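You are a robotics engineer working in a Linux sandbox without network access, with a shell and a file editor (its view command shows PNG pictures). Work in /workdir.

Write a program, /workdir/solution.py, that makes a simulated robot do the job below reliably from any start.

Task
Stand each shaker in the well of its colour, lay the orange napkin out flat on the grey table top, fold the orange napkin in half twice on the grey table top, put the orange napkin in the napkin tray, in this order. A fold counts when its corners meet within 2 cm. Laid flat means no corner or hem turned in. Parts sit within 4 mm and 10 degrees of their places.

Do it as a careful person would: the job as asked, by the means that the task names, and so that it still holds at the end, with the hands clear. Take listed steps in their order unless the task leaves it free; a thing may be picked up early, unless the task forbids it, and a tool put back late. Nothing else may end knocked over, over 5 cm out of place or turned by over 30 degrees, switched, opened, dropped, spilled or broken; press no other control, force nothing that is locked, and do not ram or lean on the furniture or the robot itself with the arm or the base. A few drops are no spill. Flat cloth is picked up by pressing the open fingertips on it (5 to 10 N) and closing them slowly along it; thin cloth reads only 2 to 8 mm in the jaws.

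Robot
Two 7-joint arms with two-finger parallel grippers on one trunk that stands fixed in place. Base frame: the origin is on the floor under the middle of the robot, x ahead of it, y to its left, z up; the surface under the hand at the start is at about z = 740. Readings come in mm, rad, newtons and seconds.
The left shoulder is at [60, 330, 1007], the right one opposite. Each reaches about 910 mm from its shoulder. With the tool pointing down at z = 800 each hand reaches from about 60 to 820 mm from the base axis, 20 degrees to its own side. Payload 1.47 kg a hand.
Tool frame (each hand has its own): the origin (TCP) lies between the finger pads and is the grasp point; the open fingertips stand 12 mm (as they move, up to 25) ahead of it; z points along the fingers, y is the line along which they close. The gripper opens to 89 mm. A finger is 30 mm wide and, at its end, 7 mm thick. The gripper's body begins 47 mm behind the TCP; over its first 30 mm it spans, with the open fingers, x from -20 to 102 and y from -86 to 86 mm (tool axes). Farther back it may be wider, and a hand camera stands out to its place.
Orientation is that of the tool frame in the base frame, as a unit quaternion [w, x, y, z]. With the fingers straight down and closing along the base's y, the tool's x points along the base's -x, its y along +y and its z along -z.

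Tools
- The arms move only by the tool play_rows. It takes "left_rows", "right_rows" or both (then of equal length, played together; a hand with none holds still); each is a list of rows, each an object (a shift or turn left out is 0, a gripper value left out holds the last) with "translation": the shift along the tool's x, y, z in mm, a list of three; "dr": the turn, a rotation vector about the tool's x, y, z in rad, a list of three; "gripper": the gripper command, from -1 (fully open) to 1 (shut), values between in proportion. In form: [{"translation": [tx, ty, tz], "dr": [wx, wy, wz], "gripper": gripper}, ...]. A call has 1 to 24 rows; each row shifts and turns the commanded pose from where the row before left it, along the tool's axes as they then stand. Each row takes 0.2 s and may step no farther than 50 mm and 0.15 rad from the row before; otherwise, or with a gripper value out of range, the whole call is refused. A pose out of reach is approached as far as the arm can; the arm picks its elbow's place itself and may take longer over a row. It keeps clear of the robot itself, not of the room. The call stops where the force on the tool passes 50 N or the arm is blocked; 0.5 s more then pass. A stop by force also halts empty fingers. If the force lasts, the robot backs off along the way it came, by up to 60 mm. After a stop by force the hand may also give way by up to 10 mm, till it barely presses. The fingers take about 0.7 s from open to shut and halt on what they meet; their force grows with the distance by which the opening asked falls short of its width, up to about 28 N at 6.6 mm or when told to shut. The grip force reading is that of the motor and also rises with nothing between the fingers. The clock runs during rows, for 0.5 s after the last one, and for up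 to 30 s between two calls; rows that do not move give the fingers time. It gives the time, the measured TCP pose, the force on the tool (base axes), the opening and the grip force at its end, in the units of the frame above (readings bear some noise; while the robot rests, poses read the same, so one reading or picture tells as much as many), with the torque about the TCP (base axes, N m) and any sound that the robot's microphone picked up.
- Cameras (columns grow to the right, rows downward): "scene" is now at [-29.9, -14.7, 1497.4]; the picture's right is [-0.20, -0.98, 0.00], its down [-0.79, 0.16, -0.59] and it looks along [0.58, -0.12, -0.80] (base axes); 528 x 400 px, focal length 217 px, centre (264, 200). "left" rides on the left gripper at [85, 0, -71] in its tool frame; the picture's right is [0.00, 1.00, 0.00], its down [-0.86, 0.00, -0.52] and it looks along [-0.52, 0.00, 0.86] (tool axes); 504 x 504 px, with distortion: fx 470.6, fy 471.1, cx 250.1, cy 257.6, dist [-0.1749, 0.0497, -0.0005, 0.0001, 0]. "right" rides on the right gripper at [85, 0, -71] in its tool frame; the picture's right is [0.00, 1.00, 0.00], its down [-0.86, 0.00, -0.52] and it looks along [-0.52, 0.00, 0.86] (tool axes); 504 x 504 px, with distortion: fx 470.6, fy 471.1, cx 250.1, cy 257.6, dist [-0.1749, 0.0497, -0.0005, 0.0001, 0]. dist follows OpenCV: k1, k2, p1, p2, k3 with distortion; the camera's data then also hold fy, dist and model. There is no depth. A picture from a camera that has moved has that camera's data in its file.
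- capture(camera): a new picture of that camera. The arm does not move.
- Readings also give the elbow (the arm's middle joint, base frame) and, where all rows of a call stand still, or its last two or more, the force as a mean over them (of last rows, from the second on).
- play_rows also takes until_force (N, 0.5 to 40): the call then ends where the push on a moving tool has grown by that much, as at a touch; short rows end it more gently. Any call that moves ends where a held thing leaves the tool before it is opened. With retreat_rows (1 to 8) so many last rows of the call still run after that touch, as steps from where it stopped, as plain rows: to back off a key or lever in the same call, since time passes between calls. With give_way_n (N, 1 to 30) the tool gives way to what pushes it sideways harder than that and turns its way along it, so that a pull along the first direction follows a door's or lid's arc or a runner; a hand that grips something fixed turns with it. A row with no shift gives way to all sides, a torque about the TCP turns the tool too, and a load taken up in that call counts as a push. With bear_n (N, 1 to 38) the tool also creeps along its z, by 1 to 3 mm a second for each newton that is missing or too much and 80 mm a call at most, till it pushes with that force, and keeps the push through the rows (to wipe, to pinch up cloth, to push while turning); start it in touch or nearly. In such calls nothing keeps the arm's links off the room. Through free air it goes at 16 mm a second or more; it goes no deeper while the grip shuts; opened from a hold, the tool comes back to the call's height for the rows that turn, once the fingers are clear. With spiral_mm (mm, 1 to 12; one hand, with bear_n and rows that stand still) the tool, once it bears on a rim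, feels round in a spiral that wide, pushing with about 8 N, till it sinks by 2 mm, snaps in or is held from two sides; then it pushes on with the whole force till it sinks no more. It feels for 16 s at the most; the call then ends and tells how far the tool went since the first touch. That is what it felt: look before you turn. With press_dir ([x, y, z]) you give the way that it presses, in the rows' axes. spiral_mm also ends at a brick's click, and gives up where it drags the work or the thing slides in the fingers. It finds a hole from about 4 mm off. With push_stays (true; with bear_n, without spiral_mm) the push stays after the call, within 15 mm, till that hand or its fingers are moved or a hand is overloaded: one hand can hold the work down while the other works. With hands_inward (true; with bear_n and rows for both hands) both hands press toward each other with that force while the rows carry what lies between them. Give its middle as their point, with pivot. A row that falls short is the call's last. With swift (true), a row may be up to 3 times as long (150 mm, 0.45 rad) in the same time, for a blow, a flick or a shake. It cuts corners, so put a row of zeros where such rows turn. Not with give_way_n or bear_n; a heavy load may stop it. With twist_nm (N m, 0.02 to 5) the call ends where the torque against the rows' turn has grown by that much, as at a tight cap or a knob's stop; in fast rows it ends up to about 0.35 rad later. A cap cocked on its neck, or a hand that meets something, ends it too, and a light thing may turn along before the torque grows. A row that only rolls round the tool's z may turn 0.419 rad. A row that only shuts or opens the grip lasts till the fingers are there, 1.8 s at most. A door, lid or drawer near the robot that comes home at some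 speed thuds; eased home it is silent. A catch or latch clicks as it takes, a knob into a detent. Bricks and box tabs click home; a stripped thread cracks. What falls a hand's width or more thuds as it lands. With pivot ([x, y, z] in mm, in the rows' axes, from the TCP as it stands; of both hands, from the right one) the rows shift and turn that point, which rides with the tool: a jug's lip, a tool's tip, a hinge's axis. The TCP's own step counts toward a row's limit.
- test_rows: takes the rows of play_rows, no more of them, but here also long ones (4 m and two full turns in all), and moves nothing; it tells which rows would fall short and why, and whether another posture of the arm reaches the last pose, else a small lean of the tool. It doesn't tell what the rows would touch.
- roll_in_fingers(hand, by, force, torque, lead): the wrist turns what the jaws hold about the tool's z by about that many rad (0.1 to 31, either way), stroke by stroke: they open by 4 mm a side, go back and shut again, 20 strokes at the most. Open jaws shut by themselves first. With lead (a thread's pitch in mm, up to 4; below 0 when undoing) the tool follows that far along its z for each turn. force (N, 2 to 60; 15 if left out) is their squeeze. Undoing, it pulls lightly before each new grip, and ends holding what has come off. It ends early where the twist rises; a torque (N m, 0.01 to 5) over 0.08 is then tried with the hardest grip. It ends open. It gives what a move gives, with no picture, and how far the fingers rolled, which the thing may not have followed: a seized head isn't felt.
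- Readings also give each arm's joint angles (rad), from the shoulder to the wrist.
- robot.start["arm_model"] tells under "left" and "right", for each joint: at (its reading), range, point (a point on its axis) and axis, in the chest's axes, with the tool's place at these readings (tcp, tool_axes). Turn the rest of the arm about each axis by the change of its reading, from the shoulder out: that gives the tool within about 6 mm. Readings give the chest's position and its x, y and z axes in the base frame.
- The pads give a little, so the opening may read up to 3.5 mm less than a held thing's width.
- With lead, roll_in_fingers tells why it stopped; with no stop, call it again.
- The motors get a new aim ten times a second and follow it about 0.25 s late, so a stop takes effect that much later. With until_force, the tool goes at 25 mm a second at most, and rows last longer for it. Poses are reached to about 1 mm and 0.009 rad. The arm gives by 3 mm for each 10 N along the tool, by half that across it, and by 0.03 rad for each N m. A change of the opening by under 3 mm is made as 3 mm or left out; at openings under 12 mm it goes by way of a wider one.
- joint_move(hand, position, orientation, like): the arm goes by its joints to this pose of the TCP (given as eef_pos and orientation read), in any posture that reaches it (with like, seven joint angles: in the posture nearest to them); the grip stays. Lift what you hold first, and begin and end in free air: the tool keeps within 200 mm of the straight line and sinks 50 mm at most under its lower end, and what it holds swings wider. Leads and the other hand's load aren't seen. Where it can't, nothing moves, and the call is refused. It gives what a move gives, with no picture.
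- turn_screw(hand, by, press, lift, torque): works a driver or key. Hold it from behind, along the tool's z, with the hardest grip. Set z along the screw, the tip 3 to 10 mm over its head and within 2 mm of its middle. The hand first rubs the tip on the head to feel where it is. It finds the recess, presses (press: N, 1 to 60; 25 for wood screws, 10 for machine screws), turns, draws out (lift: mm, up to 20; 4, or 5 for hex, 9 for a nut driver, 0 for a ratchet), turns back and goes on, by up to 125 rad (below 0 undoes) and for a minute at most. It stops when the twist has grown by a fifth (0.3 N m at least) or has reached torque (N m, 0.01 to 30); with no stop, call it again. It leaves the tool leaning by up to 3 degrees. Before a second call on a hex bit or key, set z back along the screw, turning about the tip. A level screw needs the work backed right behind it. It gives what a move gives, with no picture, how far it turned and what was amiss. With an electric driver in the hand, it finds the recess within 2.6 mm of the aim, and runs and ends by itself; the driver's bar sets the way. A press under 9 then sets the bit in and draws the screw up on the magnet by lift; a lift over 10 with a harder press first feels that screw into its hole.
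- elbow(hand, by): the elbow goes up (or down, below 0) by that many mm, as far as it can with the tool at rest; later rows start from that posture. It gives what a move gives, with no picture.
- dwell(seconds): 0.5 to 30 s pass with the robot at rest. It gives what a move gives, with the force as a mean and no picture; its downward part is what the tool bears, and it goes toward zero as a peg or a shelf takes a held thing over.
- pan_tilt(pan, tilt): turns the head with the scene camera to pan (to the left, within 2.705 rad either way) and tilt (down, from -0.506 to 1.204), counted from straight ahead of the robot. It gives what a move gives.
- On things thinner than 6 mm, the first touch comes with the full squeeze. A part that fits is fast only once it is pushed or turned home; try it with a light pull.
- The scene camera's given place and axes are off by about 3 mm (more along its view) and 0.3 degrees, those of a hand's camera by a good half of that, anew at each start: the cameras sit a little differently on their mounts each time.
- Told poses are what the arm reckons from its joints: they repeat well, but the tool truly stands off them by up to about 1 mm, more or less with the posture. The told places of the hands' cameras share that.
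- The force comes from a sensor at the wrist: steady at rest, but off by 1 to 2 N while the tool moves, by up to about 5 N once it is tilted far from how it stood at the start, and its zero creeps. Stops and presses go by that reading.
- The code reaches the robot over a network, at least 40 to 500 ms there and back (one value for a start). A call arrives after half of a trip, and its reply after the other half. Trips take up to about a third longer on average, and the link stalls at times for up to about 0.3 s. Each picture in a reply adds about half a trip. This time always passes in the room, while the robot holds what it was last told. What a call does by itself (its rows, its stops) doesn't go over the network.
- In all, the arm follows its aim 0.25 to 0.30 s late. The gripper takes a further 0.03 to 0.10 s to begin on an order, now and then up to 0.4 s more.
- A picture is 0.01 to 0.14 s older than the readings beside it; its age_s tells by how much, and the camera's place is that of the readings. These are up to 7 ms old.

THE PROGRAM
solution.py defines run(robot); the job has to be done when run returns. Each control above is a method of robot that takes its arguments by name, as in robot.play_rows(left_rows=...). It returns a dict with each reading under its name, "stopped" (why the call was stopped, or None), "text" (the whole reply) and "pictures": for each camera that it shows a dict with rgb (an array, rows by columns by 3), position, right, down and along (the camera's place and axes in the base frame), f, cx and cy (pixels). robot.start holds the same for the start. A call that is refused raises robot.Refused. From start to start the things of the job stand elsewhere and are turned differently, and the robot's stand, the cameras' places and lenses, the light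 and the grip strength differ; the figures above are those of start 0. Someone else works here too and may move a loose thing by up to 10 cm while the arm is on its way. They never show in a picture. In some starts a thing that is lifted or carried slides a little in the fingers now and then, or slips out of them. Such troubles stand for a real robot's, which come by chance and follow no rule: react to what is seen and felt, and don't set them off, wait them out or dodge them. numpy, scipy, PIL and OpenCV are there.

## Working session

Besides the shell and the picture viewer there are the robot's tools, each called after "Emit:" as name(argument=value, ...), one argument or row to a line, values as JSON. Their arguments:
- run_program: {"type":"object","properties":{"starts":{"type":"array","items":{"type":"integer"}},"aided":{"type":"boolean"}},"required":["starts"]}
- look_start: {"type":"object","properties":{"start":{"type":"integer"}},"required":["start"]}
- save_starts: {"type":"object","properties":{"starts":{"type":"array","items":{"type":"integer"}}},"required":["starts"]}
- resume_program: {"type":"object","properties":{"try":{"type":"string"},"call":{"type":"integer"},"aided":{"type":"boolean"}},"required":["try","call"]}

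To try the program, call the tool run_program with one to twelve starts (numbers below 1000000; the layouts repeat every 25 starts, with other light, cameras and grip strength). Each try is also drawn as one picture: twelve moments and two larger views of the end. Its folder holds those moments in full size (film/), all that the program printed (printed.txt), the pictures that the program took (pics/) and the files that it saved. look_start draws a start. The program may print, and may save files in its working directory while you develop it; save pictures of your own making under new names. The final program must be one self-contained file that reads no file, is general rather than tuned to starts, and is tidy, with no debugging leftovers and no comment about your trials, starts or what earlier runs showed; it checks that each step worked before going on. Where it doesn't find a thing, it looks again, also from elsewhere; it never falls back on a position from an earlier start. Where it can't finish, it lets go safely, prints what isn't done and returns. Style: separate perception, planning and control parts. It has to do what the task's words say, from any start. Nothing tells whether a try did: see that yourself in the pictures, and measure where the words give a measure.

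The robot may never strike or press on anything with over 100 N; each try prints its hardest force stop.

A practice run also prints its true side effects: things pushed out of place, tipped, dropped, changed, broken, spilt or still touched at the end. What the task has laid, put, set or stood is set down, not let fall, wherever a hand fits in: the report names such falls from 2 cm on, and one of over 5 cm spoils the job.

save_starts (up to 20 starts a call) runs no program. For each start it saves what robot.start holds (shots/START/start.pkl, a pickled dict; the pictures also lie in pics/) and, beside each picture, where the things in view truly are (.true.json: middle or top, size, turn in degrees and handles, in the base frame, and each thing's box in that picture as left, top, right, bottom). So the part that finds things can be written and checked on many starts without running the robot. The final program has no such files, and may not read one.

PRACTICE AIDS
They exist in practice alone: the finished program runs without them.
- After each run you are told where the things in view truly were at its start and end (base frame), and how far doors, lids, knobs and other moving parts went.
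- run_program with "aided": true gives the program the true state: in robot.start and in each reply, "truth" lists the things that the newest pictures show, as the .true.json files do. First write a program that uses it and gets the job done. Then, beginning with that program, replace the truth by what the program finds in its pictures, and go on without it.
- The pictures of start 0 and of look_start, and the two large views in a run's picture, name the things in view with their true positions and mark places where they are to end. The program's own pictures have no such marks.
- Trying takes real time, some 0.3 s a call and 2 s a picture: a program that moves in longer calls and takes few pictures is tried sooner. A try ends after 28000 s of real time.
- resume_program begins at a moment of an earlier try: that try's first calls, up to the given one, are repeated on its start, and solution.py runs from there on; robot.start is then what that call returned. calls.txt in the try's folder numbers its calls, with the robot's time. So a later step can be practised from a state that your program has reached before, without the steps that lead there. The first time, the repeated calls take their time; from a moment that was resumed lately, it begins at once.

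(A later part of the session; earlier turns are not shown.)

```bash
cd /workdir && cat src/b_percep.py
```

```text
# ======================================================================================================
# Perception
# ======================================================================================================

SURVEY_GRID = Grid((130, -700), (1120, 560), 2.0)
HUE_BANDS = {"red": (-20, 10), "yellow": (40, 62), "green": (80, 150), "blue": (198, 240)}
PAINT = {"red": (0.62, 0.20, 0.17), "yellow": (0.76, 0.62, 0.20), "green": (0.27, 0.45, 0.23),
         "black": (0.20, 0.20, 0.20), "blue": (0.21, 0.36, 0.58), "wood": (0.62, 0.43, 0.25)}


class Picture:
    """A camera's picture with its geometry; a hand's own fingers are masked."""

    def __init__(self, data, tool=None, gap=FULL_GAP):
        self.rgb = np.asarray(data["rgb"], np.float32) / 255.0
        self.place = np.array(data["position"], float)
        self.axes = np.array([data["right"], data["down"], data["along"]], float)
        self.focal = np.array([data["f"], data.get("fy", data["f"])], float)
        self.centre = np.array([data["cx"], data["cy"]], float)
        self.lens = np.array(data.get("dist", np.zeros(5)), float)
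        self.clear = np.ones(self.rgb.shape[:2], np.uint8)
        if tool is not None:
            self._mask_fingers(*tool, gap)

    def _mask_fingers(self, position, frame, gap):
        for low, high in gripper_boxes(gap)[:6]:
            corners = np.array(np.meshgrid(*zip(low - 1.0, high + 1.0))).reshape(3, -1).T
            pixels = self.project(position + corners @ frame.T)
            cv2.fillConvexPoly(self.clear, cv2.convexHull(pixels.astype(np.int32)), 0)

    def project(self, points):
        local = (np.asarray(points, float) - self.place) @ self.axes.T
        x, y = np.moveaxis(np.clip(local[..., :2] / np.maximum(local[..., 2:], 1.0), -3, 3), -1, 0)
        k1, k2, p1, p2, k3 = self.lens
        r2 = x * x + y * y
        gain = 1 + r2 * (k1 + r2 * (k2 + r2 * k3))
        bent = np.stack([x * gain + 2 * p1 * x * y + p2 * (r2 + 2 * x * x),
                         y * gain + p1 * (r2 + 2 * y * y) + 2 * p2 * x * y], -1)
        return bent * self.focal + self.centre

    def sample(self, points):
        """The colours at an array of points (rows by columns by 3), and where they are in view."""
        pixels = self.project(points).astype(np.float32)
        colours = cv2.remap(self.rgb, pixels, None, cv2.INTER_LINEAR, borderMode=cv2.BORDER_REPLICATE)
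        return colours, cv2.remap(self.clear, pixels, None, cv2.INTER_NEAREST) > 0

    def top_view(self, grid, z):
        return self.sample(at_height(grid.xy, z))

    def slide(self, point, z):
        """The point at height z on the same line of sight."""
        ray = np.asarray(point) - self.place
        return self.place + ray * ((z - self.place[2]) / ray[..., 2:])

    def seen_from(self, origin, axes):
        """The same picture, with its geometry given in another frame; axes holds that frame's axes as rows."""
        other = copy.copy(self)
        other.place, other.axes = axes @ (self.place - origin), self.axes @ axes.T
        return other

    def table_tint(self):
        """The colour that the grey table shows in this picture, with brightness 1."""
        colours, seen = self.top_view(Grid((340, -380), (900, 340), 8.0), TABLE_Z)
        colours = colours[seen]
        _, saturation, value = hsv(colours)
        tint = np.median(colours[(saturation < 0.33) & (value > 0.2) & (value < 0.97)], axis=0)
        return tint / tint.mean()


def hsv(colours):
    """Hue (degrees, -60 to 300), saturation and value."""
    colours = np.asarray(colours, np.float32)
    converted = cv2.cvtColor(colours.reshape(-1, 1, 3), cv2.COLOR_RGB2HSV).reshape(colours.shape)
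    return (converted[..., 0] + 60) % 360 - 60, converted[..., 1], converted[..., 2]


def paint_mask(colours, name):
    hue, saturation, value = hsv(colours)
    low, high = HUE_BANDS[name]
    return (hue > low) & (hue < high) & (saturation > 0.3) & (value > 0.08)


def wood_mask(colours):
    hue, saturation, _ = hsv(colours)
    return (hue > 24) & (hue < 42) & (saturation > 0.25)


def mosaic(pictures, grid, z):
    """A top view from several pictures; each cell comes from the camera most nearly above it."""
    colours = np.zeros(grid.shape + (3,), np.float32)
    best = np.full(grid.shape, np.inf)
    for picture in pictures:
        view, seen = picture.top_view(grid, z)
        slant = np.linalg.norm(grid.xy - picture.place[:2], axis=-1) / (picture.place[2] - z)
        better = seen & (slant < best)
        colours[better], best[better] = view[better], slant[better]
    return colours, np.isfinite(best)


def peak_offset(score, row, column):
    """The offset of a peak from its cell, by a parabola along each axis."""
    if not (0 < row < score.shape[0] - 1 and 0 < column < score.shape[1] - 1):
        return np.zeros(2)
    before = np.array([score[row - 1, column], score[row, column - 1]])
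    after = np.array([score[row + 1, column], score[row, column + 1]])
    return 0.5 * (after - before) / np.maximum(2 * score[row, column] - before - after, 1e-6)


# ---- shakers -----------------------------------------------------------------------------------------

def cap_holes(turn):
    return np.array([np.zeros(2)] + [CAP_HOLE_CIRCLE * heading(turn + k * math.pi / 3) for k in range(6)])


def find_caps(picture, grid, z, threshold=0.6):
    """Upright caps at about height z, known by their seven holes: a list of (score, centre, turn)."""
    colours, seen = picture.top_view(grid, z)
    blur = max(0.9, 1.1 * (picture.place[2] - z) / picture.focal[0])
    grey = np.log(colours.mean(-1) + 0.05)
    grey -= cv2.GaussianBlur(grey, (0, 0), 3.0 / grid.step)
    half = int(round(9.8 / grid.step))
    patch = Grid.around((0, 0), half * grid.step, grid.step).xy
    turns = np.arange(8) * math.pi / 24
    scores = []
    for turn in turns:
        spots = np.exp(-((patch[:, :, None] - cap_holes(turn)) ** 2).sum(-1) / (2 * blur ** 2)).sum(-1)
        scores.append(np.pad(cv2.matchTemplate(grey, -spots.astype(np.float32), cv2.TM_CCOEFF_NORMED), half))
    score = np.max(scores, axis=0) * (ndimage.distance_transform_edt(seen) * grid.step > CAP_HOLE_CIRCLE + 1)
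    peaks = (score > threshold) & (score == ndimage.maximum_filter(score, int(24 / grid.step)))
    return sorted(((float(score[r, c]), grid.place((r, c) + peak_offset(score, r, c)),
                    turns[np.argmax([s[r, c] for s in scores])]) for r, c in np.argwhere(peaks)),
                  key=lambda cap: -cap[0])


def measure_cap(picture, near, within):
    """A cap's centre in space from a close picture; its range follows from the size of the hole pattern."""
    caps = find_caps(picture, Grid.around(near, within + 12, 0.5), near[2], 0.45)
    if not caps:
        return None
    _, centre, turn = caps[0]
    holes = []
    for hole in centre + cap_holes(turn):
        for _ in range(3):
            patch = Grid.around(hole, 2.6, 0.2)
            grey = picture.top_view(patch, near[2])[0].mean(-1)
            weight = np.maximum(0.75 * np.percentile(grey, 70) + 0.25 * grey.min() - grey, 0) + 1e-9
            hole = (patch.xy * weight[..., None]).sum((0, 1)) / weight.sum()
        holes.append(hole)
    centre = np.mean(holes, axis=0)
    size = np.linalg.norm(holes[1:] - centre, axis=1).mean() / CAP_HOLE_CIRCLE
    return picture.place + (at_height(centre, near[2]) - picture.place) / size


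def body_colours(picture, cap, others):
    """The mean colour of the side that an upright shaker turns to the camera, and the weight of that view."""
    toward = picture.place - cap
    slant = norm(toward[:2]) / norm(toward)
    rim = np.array([cap[:2] + SHAKER_RADIUS * heading(azimuth(toward) + a) for a in np.linspace(-0.5, 0.5, 5)])
    points = np.array([at_height(rim, cap[2] - depth) for depth in np.linspace(21, 41, 6)])
    colours, seen = picture.sample(points)
    for other in others:
        for z in np.linspace(cap[2] - 41, other[2], 6):
            crossing = picture.slide(points, z)[..., :2]
            seen &= (np.linalg.norm(crossing - other[:2], axis=-1) > SHAKER_RADIUS + 3) | (points[..., 2] > z)
    if seen.mean() < 0.3 or slant < 0.25:
        return np.ones(3), 0.0
    return np.median(colours[seen], axis=0), seen.mean() * slant ** 2


def colour_costs(colour):
    """How badly a shaker's colour fits each name of COLOURS."""
    hue, saturation, _ = (float(part[0]) for part in hsv([colour]))
    costs = []
    for name in COLOURS:
        if name == "black":
            costs.append(saturation - 0.2)
        else:
            off = math.radians(hue - float(hsv([PAINT[name]])[0][0]))
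            costs.append(0.2 - saturation * (2 * math.exp(-(wrap(off) / 0.6) ** 2) - 1))
    return np.array(costs)


def name_shakers(pictures, caps, known):
    """Give the caps their colours' names; known tells where each colour has last stood."""
    costs = np.zeros((len(caps), len(COLOURS)))
    for index, cap in enumerate(caps):
        views = [body_colours(picture, cap, caps[:index] + caps[index + 1:]) for picture in pictures]
        costs[index] = sum(colour_costs(colour) * weight for colour, weight in views) / (sum(w for _, w in views) + 1e-3)
        costs[index] -= [name in known and norm(known[name][:2] - cap[:2]) < 12.0 for name in COLOURS]
    return {COLOURS[k]: caps[i] for i, k in zip(*linear_sum_assignment(costs)) if costs[i, k] < 0.5}


def standing_caps(pictures, table, stand):
    """The caps of all upright shakers in these pictures, each from the view most nearly above it."""
    found = []
    for picture in pictures:
        for _, xy, _ in find_caps(picture, Grid.around(picture.place, 290, 0.8), TABLE_Z + SHAKER_HEIGHT, 0.65):
            cap = at_height(xy, TABLE_Z + SHAKER_HEIGHT)
            if stand.distance(cap) < 0:
                cap = picture.slide(cap, WELL_FLOOR + SHAKER_HEIGHT)
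            if table.margin(cap) > 0:
                found.append((norm(cap[:2] - picture.place[:2]), cap))
    caps = []
    for _, cap in sorted(found, key=lambda entry: entry[0]):
        if all(norm(cap[:2] - other[:2]) > 25 for other in caps):
            caps.append(cap)
    return caps


def find_lying(pictures, colour, table, stand):
    """A shaker that lies on its side, known by its filling, or None. Which end is the cap is left open."""
    best_score, best = 0.5, None
    patch = Grid.around((0, 0), 45, 1.5).xy
    for picture in pictures:
        grid = Grid.around(picture.place, 300, 1.5)
        colours, seen = picture.top_view(grid, TABLE_Z + SHAKER_RADIUS)
        value = hsv(colours)[2]
        filling = value < 0.5 * np.median(value[seen]) if colour == "black" else paint_mask(colours, colour)
        on_stand = picture.slide(at_height(grid.xy, TABLE_Z + SHAKER_RADIUS), STAND_TOP)[..., :2]
        filling &= seen & (np.linalg.norm(on_stand - well_of(stand, colour), axis=-1) > RING_RADIUS + 2)
        usable = ndimage.minimum_filter(seen, 45, mode="constant") & (table.margin(grid.xy) > 10)
        for yaw in np.radians(np.arange(0, 180, 4)):
            depth = Slab(np.zeros(2), yaw, FILLING_SIZE, 0.0).distance(patch)
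            inside, around = depth < -1.0, (depth > 1.0) & (depth < 8.0)
            score = usable * cv2.filter2D(filling.astype(np.float32), -1, inside / inside.sum() - around / around.sum())
            if score.max() > best_score:
                best_score = score.max()
                centre = at_height(grid.place(np.unravel_index(score.argmax(), score.shape)), TABLE_Z + SHAKER_RADIUS)
                raised = picture.slide(centre, STAND_TOP + SHAKER_RADIUS)
                centre = raised if stand.distance(raised) < 0 else centre
                best = Slab(centre[:2], float(yaw), (SHAKER_HEIGHT + 10, 2 * SHAKER_RADIUS), centre[2] + SHAKER_RADIUS)
    return best


def lying_cap(picture, shaker):
    """The centre of the cap's face, if the picture shows one at the end to which this lying shaker points."""
    axis = at_height(heading(shaker.yaw), 0.0)
    axes = np.array([UP, np.cross(axis, UP), axis])
    face = at_height(shaker.point(SHAKER_HEIGHT / 2), shaker.top - SHAKER_RADIUS)
    caps = find_caps(picture.seen_from(face, axes), Grid.around((0, 0), 28, 0.5), 0.0, 0.55)
    return picture.slide(face + caps[0][1] @ axes[:2], face[2])[:2] if caps else None


# ---- stand and tray ----------------------------------------------------------------------------------

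def find_stand(pictures):
    """The stand, known by its row of coloured rings, or None."""
    grid = SURVEY_GRID
    colours, seen = mosaic(pictures, grid, STAND_TOP)
    radius = np.linalg.norm(Grid.around((0, 0), 26, grid.step).xy, axis=-1)
    ring = ((radius > WELL_RADIUS) & (radius < RING_RADIUS)).astype(np.float32)
    fits = {name: cv2.filter2D((paint_mask(colours, name) & seen).astype(np.float32), -1, ring / ring.sum())
            for name in HUE_BANDS}
    yaws = np.radians(np.arange(0, 360, 1.5))
    axes = np.stack([np.cos(yaws), np.sin(yaws)], -1)
    best_score, best = 1.3, None
    for anchor in ("yellow", "green", "blue"):
        fit = fits[anchor]
        for cell in np.argwhere((fit > 0.25) & (fit == ndimage.maximum_filter(fit, 9)))[:40]:
            centres = grid.place(cell) - axes * (COLOURS.index(anchor) - 2) * WELL_PITCH
            each = np.array([grid.read(fits[name], centres + axes * (COLOURS.index(name) - 2) * WELL_PITCH)
                             for name in fits])
            score = np.sort(each, axis=0)[:-1].sum(0) + 0.5 * each.max(0)
            k = int(score.argmax())
            if score[k] > best_score:
                best_score, best = score[k], Slab(centres[k], float(yaws[k]), STAND_SIZE, STAND_TOP)
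    return best


def measure_ring(picture, near, colour):
    """The centre of a well's ring from its outer edge, or None if too little of that is in view."""
    angles = np.linspace(0, 2 * math.pi, 90, endpoint=False)
    rays = np.stack([np.cos(angles), np.sin(angles)], -1)
    contrast = unit(np.subtract(PAINT["wood"], PAINT[colour]) - 0.5 * np.mean(np.subtract(PAINT["wood"], PAINT[colour])))
    centre = np.array(near[:2], float)
    for spread in (4.5, 2.5, 1.5):
        radii = RING_RADIUS + np.arange(-spread - 1, spread + 1.01, 0.25)
        colours, seen = picture.sample(at_height(centre + rays[:, None] * radii[:, None], STAND_TOP))
        slope = ndimage.gaussian_filter1d(colours @ contrast, 2.0, axis=1, order=1)[:, 4:-4]
        edge, strength = radii[4:-4][slope.argmax(1)], slope.max(1)
        usable = seen.all(1) & (strength > 0.3 * np.percentile(strength, 80))
        terms = np.column_stack([rays, np.ones(len(rays))])
        fit = np.zeros(3)
        for scale in (spread, spread / 2, spread / 4, 0.4):
            weight = usable / (1 + ((edge - RING_RADIUS - terms @ fit) / scale) ** 2)
            fit = np.linalg.lstsq(np.vstack([terms * weight[:, None], [0, 0, 3.0]]),
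                                  np.append((edge - RING_RADIUS) * weight, 0), rcond=None)[0]
        centre += fit[:2]
    agreeing = usable & (np.abs(edge - RING_RADIUS - terms @ fit) < 0.6)
    return centre if agreeing.mean() > 0.4 and abs(fit[2]) < 1.2 else None


def find_tray(pictures, table):
    """The tray, known as a wooden square with a rim that stands on the grey table, or None."""
    grid = SURVEY_GRID
    colours, seen = mosaic(pictures, grid, TRAY_RIM)
    wood = ndimage.binary_opening(wood_mask(colours) & seen & (table.margin(grid.xy) > 0), iterations=2)
    inner = cv2.distanceTransform(ndimage.binary_fill_holes(wood).astype(np.uint8), cv2.DIST_L2, 5) * grid.step
    labels, count = ndimage.label(inner > 0.3 * TRAY_SIZE[0])
    for label in range(1, count + 1):
        core = grid.xy[labels == label]
        centre, size, degrees = cv2.minAreaRect(core.astype(np.float32))
        if max(abs(side - 0.4 * TRAY_SIZE[0]) for side in size) < 22:
            return Slab(np.array(centre), wrap(math.radians(degrees), math.pi / 2), TRAY_SIZE, TRAY_RIM)
    return None


# ---- table -------------------------------------------------------------------------------------------

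@dataclass
class Table:
    """The grey top, between its front edge and the wall."""
    inward: np.ndarray
    front: float

    def to_wall(self, xy):
        return self.front + TABLE_DEPTH - np.asarray(xy)[..., :2] @ self.inward

    def margin(self, xy):
        return np.minimum(self.to_wall(xy), TABLE_DEPTH - self.to_wall(xy))


def find_table(pictures):
    """The table by its front edge, the first long straight line toward the robot at which the grey ends; or None."""
    grid = SURVEY_GRID
    colours, seen = mosaic(pictures, grid, TABLE_Z)
    colours = cv2.GaussianBlur(colours, (0, 0), 0.8)
    _, saturation, value = hsv(colours)
    grey = seen & (saturation < 0.16) & (value > 0.5 * np.median(value[seen]))
    logs = np.log(colours + 0.02)
    change = np.roll(logs, 2, 0) - np.roll(logs, -2, 0)
    sharp = np.abs(change).max(-1) + 3 * np.ptp(change, axis=-1) > 0.2
    points = grid.xy[sharp & np.roll(grey, -5, 0) & np.roll(grey, -12, 0) & np.roll(seen, 3, 0)]
    bins = np.arange(140.0, 400.0, 2.0)
    lines = []
    for skew in np.radians(np.arange(-12, 12.1, 0.5)):
        votes = ndimage.uniform_filter1d(np.histogram(points @ heading(skew), bins)[0].astype(float), 3)
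        lines += [(votes[k], bins[k] + 1, skew) for k in np.flatnonzero(votes > 30)]
    if not lines:
        return None
    farthest = max(offset for votes, offset, _ in lines if votes > 0.6 * max(lines)[0])
    _, offset, skew = max(line for line in lines if line[1] > farthest - 10)
    return Table(heading(skew), offset)
```

```bash
cd /workdir && cat src/c_napkin.py
```

```text
# ---- napkin ------------------------------------------------------------------------------------------

@dataclass
class Corner:
    """A sharp tip of the napkin's outline, so many mm along that outline."""
    tip: np.ndarray
    outward: np.ndarray
    quality: float
    along: int
    bared: float        # how far both hems run straight from the tip


def orange_mask(colours):
    hue, saturation, value = hsv(colours)
    return (hue > 6) & (hue < 25) & (saturation > 0.42) & (value > 0.06)


def fit_line(points):
    """A point and the direction of the straight line through these points, strays being left out."""
    weight = np.ones(len(points))
    for scale in (8.0, 4.0, 2.0, 2.0):
        middle = np.average(points, axis=0, weights=weight)
        way = np.linalg.svd((points - middle) * np.sqrt(weight)[:, None], full_matrices=False)[2][0]
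        weight = 1 / (1 + ((points - middle) @ left_of(way) / scale) ** 2)
    return middle, way


def crossing_of(first, second):
    (a, u), (b, v) = first, second
    return a + u * np.linalg.lstsq(np.column_stack([u, -v]), b - a, rcond=None)[0][0]


class Napkin:
    """The napkin as one picture shows it from above."""

    def __init__(self, picture, grid, z):
        self.grid, self.z = grid, z
        self.colours, seen = picture.top_view(grid, z)
        mask = ndimage.binary_closing(orange_mask(self.colours) & seen, iterations=1)
        labels, count = ndimage.label(ndimage.binary_opening(mask, iterations=int(5 / grid.step)))
        sizes = np.bincount(labels.ravel())[1:] * grid.step ** 2
        if count == 0 or sizes.max() < 600:
            raise Trouble("the napkin is not in view")
        body = labels == 1 + sizes.argmax()
        self.mask = ndimage.binary_fill_holes(ndimage.binary_dilation(body, iterations=int(12 / grid.step), mask=mask))
        self.area = self.mask.sum() * grid.step ** 2
        self.centre = grid.xy[self.mask].mean(0)
        self.in_view = ndimage.minimum_filter(seen, int(12 / grid.step), mode="constant")
        self.cut_off = bool((self.mask & ~self.in_view).any())
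        self.outline = self._outline()
        self.corners = self._corners()
        self.quad = self._quad()

    def _outline(self):
        """The outline, anticlockwise, with a point every mm."""
        contours, _ = cv2.findContours(self.mask.astype(np.uint8), cv2.RETR_EXTERNAL, cv2.CHAIN_APPROX_NONE)
        points = self.grid.place(max(contours, key=len)[:, 0, ::-1])
        points = ndimage.gaussian_filter1d(points, 1.0, axis=0, mode="wrap")
        if cv2.contourArea(points.astype(np.float32), oriented=True) < 0:
            points = points[::-1]
        lengths = np.concatenate([[0], np.cumsum(np.linalg.norm(np.diff(points, axis=0), axis=1))])
        return np.column_stack([np.interp(np.arange(0, lengths[-1]), lengths, points[:, k]) for k in range(2)])

    def _corners(self):
        """Tips where two straight stretches of the outline meet; a fold is rounded and gets a low quality."""
        points = self.outline
        before, after = np.roll(points, 12, 0) - points, np.roll(points, -12, 0) - points
        opening = (np.arctan2(before[:, 1], before[:, 0]) - np.arctan2(after[:, 1], after[:, 0])) % (2 * math.pi)
        sharpest = (opening == ndimage.minimum_filter1d(opening, 21, mode="wrap")) & (opening < math.radians(132))
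        corners = []
        for index in np.flatnonzero(sharpest):
            legs = [points[(index + sign * np.arange(4, 19)) % len(points)] for sign in (-1, 1)]
            lines = [(middle, way * np.sign(way @ (middle - points[index]))) for middle, way in map(fit_line, legs)]
            angle = math.acos(np.clip(lines[0][1] @ lines[1][1], -1, 1))
            tip = crossing_of(*lines)
            if math.radians(40) < angle < math.radians(135) and self.grid.read(self.in_view, tip, order=0):
                bluntness = max(norm(tip - points[index]) * math.tan(angle / 2) - 1.5, 0)
                bend = max(np.abs((leg - middle) @ left_of(way)).max() for leg, (middle, way) in zip(legs, lines))
                quality = math.exp(-((angle - math.pi / 2) / 0.45) ** 2 - (bluntness / 1.8) ** 2 - max(bend - 0.4, 0) ** 2)
                strays = [np.abs((points[(index + sign * np.arange(4, 60)) % len(points)] - middle) @ left_of(way))
                          for sign, (middle, way) in zip((-1, 1), lines)]
                bared = 4.0 + np.argmax(np.append(np.maximum(*strays) > 5.0, True))
                corners.append(Corner(tip, -unit(lines[0][1] + lines[1][1]), quality, int(index), bared))
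        return corners

    def _quad(self):
        """The four straight lines that follow the outline best, away from its corners."""
        box = cv2.boxPoints(cv2.minAreaRect(self.outline.astype(np.float32))).astype(float)
        box = Quad(box[np.argsort([azimuth(corner - box.mean(0)) for corner in box])])
        offsets = self.outline - box.corners[:, None]
        depths = np.array([offset @ left_of(unit(side)) for offset, side in zip(offsets, box.sides)])
        lines = []
        for k, side in enumerate(box.sides):
            share = offsets[k] @ side / (side @ side)
            points = self.outline[(depths.argmin(0) == k) & (np.abs(share - 0.5) < 0.42)]
            lines.append(fit_line(points) if len(points) > 20 else (box.corners[k], unit(side)))
        return Quad(np.array([crossing_of(lines[k - 1], lines[k]) for k in range(4)]))

    def corner_gaps(self):
        """How far the cloth stays short of each corner of its quad."""
        return np.linalg.norm(self.outline - self.quad.corners[:, None], axis=-1).min(1)

    def raggedness(self):
        """How far the outline strays from its quad at the most, inward or outward."""
        depths = [(self.outline - corner) @ left_of(unit(side)) for corner, side in zip(self.quad.corners, self.quad.sides)]
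        return float(np.abs(np.min(depths, axis=0)).max())

    def waviness(self, first, second):
        """How far the outline between two corners strays from the straight line."""
        hem = np.roll(self.outline, -first.along, 0)[:(second.along - first.along) % len(self.outline)]
        return float(np.abs((hem - first.tip) @ left_of(unit(second.tip - first.tip))).max())

    def rumpling(self):
        """The area, in square mm, over which shading shows ridges or edges inside the outline."""
        grey = np.log(self.colours[..., 0] + 0.02)
        weight = ndimage.binary_erosion(self.mask, iterations=2).astype(np.float32)
        fine, coarse = (cv2.GaussianBlur(grey * weight, (0, 0), sigma / self.grid.step)
                        / (cv2.GaussianBlur(weight, (0, 0), sigma / self.grid.step) + 1e-6) for sigma in (1.0, 5.0))
        inside = ndimage.binary_erosion(self.mask, iterations=int(7 / self.grid.step))
        return float((inside & (np.abs(fine - coarse) > 0.05)).sum() * self.grid.step ** 2)

    def is_unmoved(self, picture):
        """Whether a later picture, which may show only a part of it, agrees with this one."""
        colours, seen = picture.top_view(self.grid, self.z)
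        seen &= np.linalg.norm(self.grid.xy - picture.place[:2], axis=-1) < 220.0
        orange = ndimage.binary_closing(orange_mask(colours), iterations=2)
        differs = ndimage.binary_opening((orange != self.mask) & seen & self.in_view, iterations=int(5 / self.grid.step))
        return differs.sum() * self.grid.step ** 2 < 500.0


def corner_shift(picture, quad, numbers, z):
    """How far these corners of a quad have moved, as a close picture shows them; zero if it shows none."""
    close = Napkin(picture, Grid.around(quad.corners[numbers].mean(0), 120, 0.8), z)
    shifts = [corner.tip - quad.corners[k] for corner in close.corners for k in numbers
              if norm(corner.tip - quad.corners[k]) < 35 and corner.outward @ quad.diagonal(k) > 0.85]
    return np.mean(shifts, axis=0) if shifts else np.zeros(2)


def find_napkin(pictures):
    """The middle of the largest orange patch on the table, or None."""
    colours, seen = mosaic(pictures, SURVEY_GRID, TABLE_Z + 10)
    labels, count = ndimage.label(ndimage.binary_opening(orange_mask(colours) & seen, iterations=6))
    if count == 0:
        return None
    return SURVEY_GRID.xy[labels == 1 + np.bincount(labels.ravel())[1:].argmax()].mean(0)


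def without_camera_error(quads, yaws):
    """A quad from two views at different yaws: the error of the camera's mount turns with the yaw and drops out."""
    first, second = quads[0], quads[1].facing(-left_of(quads[0].sides[0]))
    seen = [quad.centre @ [1, 1j] for quad in (first, second)]
    turns = np.exp(1j * np.array(yaws))
    centre = (seen[0] * turns[1] - seen[1] * turns[0]) / (turns[1] - turns[0])
    return Quad((first.corners - first.centre + second.corners - second.centre) / 2 + [centre.real, centre.imag])


def bare_table(pictures, table, slabs):
    """For each cell of the survey grid, how far it lies inside the table top that is bare but for the napkin."""
    grid = SURVEY_GRID
    colours, seen = mosaic(pictures, grid, TABLE_Z)
    colours = cv2.GaussianBlur(colours, (0, 0), 1.0)
    _, saturation, value = hsv(colours)
    grey = (saturation < 0.2) & (value > 0.35 * np.median(value[seen]))
    cloth = ndimage.binary_fill_holes(ndimage.binary_opening(orange_mask(colours), iterations=3))
    taken = ndimage.binary_opening(seen & ~grey & ~ndimage.binary_dilation(cloth, iterations=8))
    taken |= ndimage.binary_opening(~seen, iterations=12) | (table.margin(grid.xy) < 0)
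    for slab in slabs:
        taken |= slab.distance(grid.xy) < 2.0
    return (ndimage.distance_transform_edt(~taken) - ndimage.distance_transform_edt(taken)) * grid.step
```

```bash
cd /workdir && cat src/d_plan.py
```

```text
# ======================================================================================================
# Planning
# ======================================================================================================

SHOULDERS = {"left": np.array([60.0, 330.0, 1007.0]), "right": np.array([60.0, -330.0, 1007.0])}
SIDES = {"left": 1.0, "right": -1.0}
ARM_LENGTH, WRIST_OFFSET, WRIST_TO_TCP = 648.8, 76.0, 247.0
GRASP_DEPTH = 7.0                       # the TCP lies this far under a shaker's cap
PICK_GAP, RELEASE_GAP = 60.0, 44.0
LOOK_RISE = 70.0                        # a shaker is looked at from this far above the grasp
LOOK_BACK = 52.0                        # a well is looked at from this far before it
CARRY_LEVELS = (TRAY_RIM + 9.0, WELL_FLOOR + SHAKER_HEIGHT + 11.0)   # heights of a carried shaker's foot
TILTS = np.radians([20, 30, 38, 45, 52])
LYING_TILT = -0.44                      # of the tool as it takes a lying shaker; it then turns by a right angle
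WIDE_GAP = 82.0


@dataclass
class World:
    """What is known of the things on the table."""
    table: Table = None
    stand: Slab = None
    tray: Slab = None
    bare: np.ndarray = None                             # see bare_table
    standing: dict = field(default_factory=dict)        # colour -> centre of the cap
    lying: dict = field(default_factory=dict)           # colour -> Slab
    stand_shifts: list = field(default_factory=list)    # the (shift, turn) of the stand that are yet to be undone
    napkin: np.ndarray = None                           # its middle
    work_area: Slab = None                              # where it is spread; points away from the robot
    folds: int = 0                                      # made since it last lay flat
    smoothings: int = 0                                 # of its corners, since it was last laid down
    misses: int = 0                                     # of the pinch that is due
    chance: np.random.Generator = field(default_factory=lambda: np.random.default_rng(0))
    closed: np.ndarray = None                           # the direction in which its first crease, later its closed corner, faces

    def is_home(self, colour):
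        cap = self.standing.get(colour)
        return cap is not None and norm(cap[:2] - well_of(self.stand, colour)) < 6.0

    def floor(self, xy):
        """The height over the table of the surface at this place."""
        return TRAY_FLOOR - TABLE_Z if self.tray.distance(xy) < 0 else 0.0

    def clearance(self, points, skip=()):
        """The least distance from these points to the wall and to anything that stands on the table."""
        xy, z = points[..., :2], points[..., 2]
        columns = [(np.abs(self.tray.distance(xy) + TRAY_WALL / 2) - TRAY_WALL / 2, TRAY_RIM)]
        columns += [(slab.distance(xy), slab.top) for name, slab in {"stand": self.stand, **self.lying}.items()
                    if name not in skip]
        columns += [(np.linalg.norm(xy - cap[:2], axis=-1) - SHAKER_RADIUS, cap[2])
                    for name, cap in self.standing.items() if name not in skip]
        gaps = [np.hypot(np.maximum(side, 0), np.maximum(z - top, 0)) + np.minimum(np.maximum(side, z - top), 0)
                for side, top in columns]
        return float(np.min(gaps + [self.table.to_wall(xy)]))


@lru_cache(maxsize=None)
def gripper_points(gap):
    """Points on the gripper's surface in the tool frame."""
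    clouds = []
    for low, high in gripper_boxes(gap):
        step = 6.0 if high[2] > -48 and high[1] - low[1] < 40 else 14.0
        cloud = np.stack(np.meshgrid(*[np.linspace(a, b, int((b - a) / step) + 2) for a, b in zip(low, high)]), -1)
        cloud = cloud.reshape(-1, 3)
        clouds.append(cloud[(np.isclose(cloud, low) | np.isclose(cloud, high)).any(1) & (cloud[:, 2] > -170)])
    return np.vstack(clouds)


def gripper_clearance(world, position, frame, gap, skip=()):
    return world.clearance(position + gripper_points(gap) @ frame.T, skip)


def reach_margin(hand, position, frame):
    """How much farther the arm could stretch at this pose."""
    to_shoulder = SHOULDERS[hand] - (position - WRIST_TO_TCP * frame[:, 2])
    along = to_shoulder @ frame[:, 2]
    return ARM_LENGTH - math.hypot(along, norm(to_shoulder - along * frame[:, 2]) - WRIST_OFFSET)


def outward_yaw(hand, xy):
    return azimuth(np.asarray(xy)[:2] - SHOULDERS[hand][:2])


def pose_cost(world, hand, position, frame, gap, skip, rise):
    """How awkward a pose is that is approached from above; infinite if it is out of reach or too tight."""
    margin = min(reach_margin(hand, position + lift * UP, frame) for lift in (0.0, rise))
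    if margin < 8.0:
        return math.inf
    room = gripper_clearance(world, position, frame, gap, skip)
    if room < 1.0:
        return math.inf
    swing = wrap(azimuth(frame[:, 0]) - outward_yaw(hand, position))
    return 0.5 * swing ** 2 + 3.0 * max(0.0, 1 - room / 10.0) ** 2 + 3.0 * max(0.0, 1 - margin / 40.0) ** 2


def shaker_rims(centre, axis):
    """Points on both rims of a shaker."""
    across = unit(np.cross(axis, (0.3, 0.5, 0.7)))
    return np.array([centre + end * SHAKER_HEIGHT * axis + SHAKER_RADIUS * turn_matrix(k * math.pi / 6 * axis) @ across
                     for end in (-0.5, 0.5) for k in range(12)])


def is_free(world, colour, poses, load, gap, room):
    """Whether the gripper and its load, points in the tool frame, keep this room on a way through these poses."""
    points = np.vstack([gripper_points(gap), load])
    for (start, frame), (end, last) in zip(poses, poses[1:]):
        turn = turn_vector(frame.T @ last)
        for share in np.linspace(0, 1, int(norm(end - start) / 10 + norm(turn) * 8) + 2):
            if world.clearance(start + share * (end - start) + points @ (frame @ turn_matrix(share * turn)).T, (colour,)) < room:
                return False
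    return True


def free_spots(world, near):
    """Bare places within easy reach of both hands, the nearest first."""
    spots = Grid((440, -180), (680, 180), 30.0).xy.reshape(-1, 2)
    spots = [spot for spot in spots[SURVEY_GRID.read(world.bare, spots) > 45.0]
             if norm(spot - world.napkin) > 170.0 and world.clearance(at_height(spot, TABLE_Z)) > 50.0]
    return sorted(spots, key=lambda spot: norm(spot - near))


# ---- standing shakers --------------------------------------------------------------------------------

def best_yaw(world, hand, cap, tilt, gap, skip):
    """The cheapest way to have the fingers round a shaker with its cap here: (cost, yaw)."""
    outward = outward_yaw(hand, cap)
    return min((pose_cost(world, hand, cap - GRASP_DEPTH * UP, tool_frame(yaw, tilt), gap, skip, LOOK_RISE), yaw)
               for yaw in outward + np.radians(np.arange(-70, 71, 10)))


@dataclass
class Transfer:
    """How one hand takes a standing shaker and sets it down."""
    cost: float
    hand: str
    tilt: float
    pick_yaw: float
    place_yaw: float
    target: np.ndarray      # where its cap is to be


def plan_transfer(world, colour, target):
    """The best transfer of a standing shaker to where its cap shall be, or None."""
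    best = None
    for hand, tilt in product(HANDS, TILTS):
        pick_cost, pick_yaw = best_yaw(world, hand, world.standing[colour], tilt, PICK_GAP, (colour,))
        place_cost, place_yaw = best_yaw(world, hand, target, tilt, RELEASE_GAP, (colour,))
        crossing = max(0.0, -SIDES[hand] * (world.standing[colour][1] + target[1]) / 2)
        cost = pick_cost + place_cost + 1.5 * tilt ** 2 + crossing / 100.0
        if cost < (best.cost if best else math.inf):
            best = Transfer(cost, hand, float(tilt), pick_yaw, place_yaw, target)
    return best


def plan_aside(world, colour):
    """A transfer of a standing shaker to a free spot of the table, or None."""
    spots = free_spots(world, world.standing[colour][:2])[:3]
    return next(filter(None, (plan_transfer(world, colour, at_height(spot, TABLE_Z + SHAKER_HEIGHT)) for spot in spots)), None)


def seated_cap(stand, colour):
    return at_height(well_of(stand, colour), WELL_FLOOR + SHAKER_HEIGHT)


def well_in_reach(stand, colour, margin=16.0):
    cap = seated_cap(stand, colour)
    return any(reach_margin(hand, cap - GRASP_DEPTH * UP, tool_frame(outward_yaw(hand, cap), TILTS[-1])) > margin
               for hand in HANDS)


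def plan_carry(world, colour, start, plan):
    """The lowest free way for a held shaker, as tool poses; the last but one is where its well is looked at."""
    before = plan.target[:2] - LOOK_BACK * heading(plan.place_yaw)
    side = left_of(unit(before - start[:2]))
    yaws = (plan.pick_yaw, (plan.pick_yaw + plan.place_yaw) / 2, plan.place_yaw, plan.place_yaw)
    ways = [[(at_height(xy, level + SHAKER_HEIGHT - GRASP_DEPTH), tool_frame(yaw, plan.tilt)) for xy, yaw in
             zip((start, (start[:2] + before) / 2 + bend * side, before, plan.target), yaws)]
            for level in CARRY_LEVELS for bend in (0, 40, -40, 80, -80)]
    load = shaker_rims((GRASP_DEPTH - SHAKER_HEIGHT / 2) * UP, UP) @ tool_frame(0.0, plan.tilt)
    return next((way for way in ways if is_free(world, colour, way, load, 2 * SHAKER_RADIUS, 8.0)), ways[5])


# ---- lying shakers -----------------------------------------------------------------------------------

@dataclass
class Carry:
    """How one hand takes a lying shaker: the first pose is the grasp, the last that at which it is set down."""
    hand: str
    width: float            # of the shaker between the fingers
    poses: list


def cap_ends(shaker):
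    """The two ways in which a lying shaker may point, each as a Slab that runs from foot to cap."""
    return [shaker.moved(FILLING_OFFSET * heading(shaker.yaw + flip), flip) for flip in (0.0, math.pi)]


def carry_options(world, colour, shaker, hand, grasp, width, tilts, end_height):
    """Free carries from this grasp to free spots; the tool goes from the first tilt to the second."""
    position, frame = grasp
    swing = wrap(azimuth(frame[:, 0]) - outward_yaw(hand, position))
    if abs(swing) > 2.75 or pose_cost(world, hand, position, frame, min(width + 24, WIDE_GAP), (colour,), LOOK_RISE) == math.inf:
        return
    centre = at_height(shaker.centre, shaker.top - SHAKER_RADIUS)
    offset = (centre - position) @ frame
    load = (shaker_rims(centre, at_height(heading(shaker.yaw), 0.0)) - position) @ frame
    for level, spot, aside in product((TABLE_Z + 62.0, TABLE_Z + 125.0), free_spots(world, shaker.centre), (0.0, 0.6, -0.6)):
        yaw = outward_yaw(hand, spot) + aside
        stops = [(at_height(shaker.centre, level), frame),
                 (at_height((shaker.centre + spot) / 2, level), tool_frame(yaw + (swing - aside) / 2, tilts[0] / 2)),
                 (at_height(spot, level), tool_frame(yaw)),
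                 (at_height(spot, TABLE_Z + 62.0), tool_frame(yaw, tilts[1])),
                 (at_height(spot, TABLE_Z + end_height), tool_frame(yaw, tilts[1]))]
        poses = [(place - axes @ offset, axes) for place, axes in stops]
        if is_free(world, colour, poses[::-1], load, width, 5.0):
            yield abs(swing), Carry(hand, width, [grasp] + poses)
            return


def plan_stand_up(world, colour, shaker):
    """Take a lying shaker from its cap's side and turn it upright; None if that cannot be done."""
    grasp = at_height(shaker.point(12.0), shaker.top - 4.0), tool_frame(shaker.yaw, LYING_TILT)
    options = [option for hand in HANDS for option in carry_options(
        world, colour, shaker, hand, grasp, 2 * SHAKER_RADIUS, (LYING_TILT, LYING_TILT + math.pi / 2), SHAKER_HEIGHT / 2)]
    return min(options, key=lambda option: option[0])[1] if options else None


def plan_relay(world, colour):
    """Take a lying shaker across or by its ends, and lay it down in the open; None if that cannot be done."""
    shaker = world.lying[colour]
    for tilt, quarter, hand in product((0.0, 0.35, 0.7), range(4), HANDS):
        frame = tool_frame(shaker.yaw + quarter * math.pi / 2, tilt)
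        width = SHAKER_HEIGHT if quarter % 2 else 2 * SHAKER_RADIUS
        grasp = at_height(shaker.centre, shaker.top - SHAKER_RADIUS) - (11.0 + 5.0 * tilt) * frame[:, 2], frame
        for swing, carry in carry_options(world, colour, shaker, hand, grasp, width, (tilt, tilt), SHAKER_RADIUS):
            if swing < 1.7:
                return carry
    return None


# ---- stand -------------------------------------------------------------------------------------------

def stand_and_load(world):
    return ("stand", *(colour for colour, cap in world.standing.items() if world.stand.distance(cap) < 0))


def stand_has_room(world, shift, turn):
    outline = np.vstack([world.stand.moved(share * shift, share * turn).outline() for share in (0.33, 0.66, 1.0)])
    fresh = outline[world.stand.distance(outline) > 20.0]
    return (world.clearance(at_height(outline, TABLE_Z), stand_and_load(world)) > 8.0
            and np.all(SURVEY_GRID.read(world.bare, fresh) > 0.0))


def plan_stand_grip(world, shift, turn):
    """The hand and its two poses that slide the stand by its near end, or None."""
    stand = world.stand
    flip = math.pi * (heading(stand.yaw) @ stand.centre < 0)
    options = []
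    for hand, tilt in product(HANDS, TILTS):
        height = TABLE_Z + 4.0 + tip_length(STAND_SIZE[1]) * math.cos(tilt) + 16.0 * math.sin(tilt)
        start, end = ((at_height(slab.centre - (STAND_SIZE[0] / 2 - 12.0) * heading(slab.yaw + flip), height),
                       tool_frame(slab.yaw + flip, tilt)) for slab in (stand, stand.moved(shift, turn)))
        cost = pose_cost(world, hand, *start, WIDE_GAP, ("stand",), LOOK_RISE)
        cost += pose_cost(world, hand, *end, WIDE_GAP, stand_and_load(world), LOOK_RISE)
        options.append((cost, hand, start, end))
    cost, *grip = min(options, key=lambda option: option[0])
    return grip if cost < math.inf else None


def plan_stand_shift(world):
    """The least (shift, turn) of the stand that brings its empty wells within reach, or None."""
    empty = [colour for colour in COLOURS if not world.is_home(colour)]
    shifts = product(Grid((-120, -100), (20, 100), 10.0).xy.reshape(-1, 2), np.radians(np.arange(-24, 25, 4)))
    for shift, turn in sorted(shifts, key=lambda pair: norm(pair[0]) + 100 * abs(pair[1])):
        moved = world.stand.moved(shift, turn)
        if (all(well_in_reach(moved, colour, 26.0) for colour in empty) and stand_has_room(world, shift, turn)
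                and plan_stand_grip(world, shift, turn)):
            return shift, float(turn)
    return None
```

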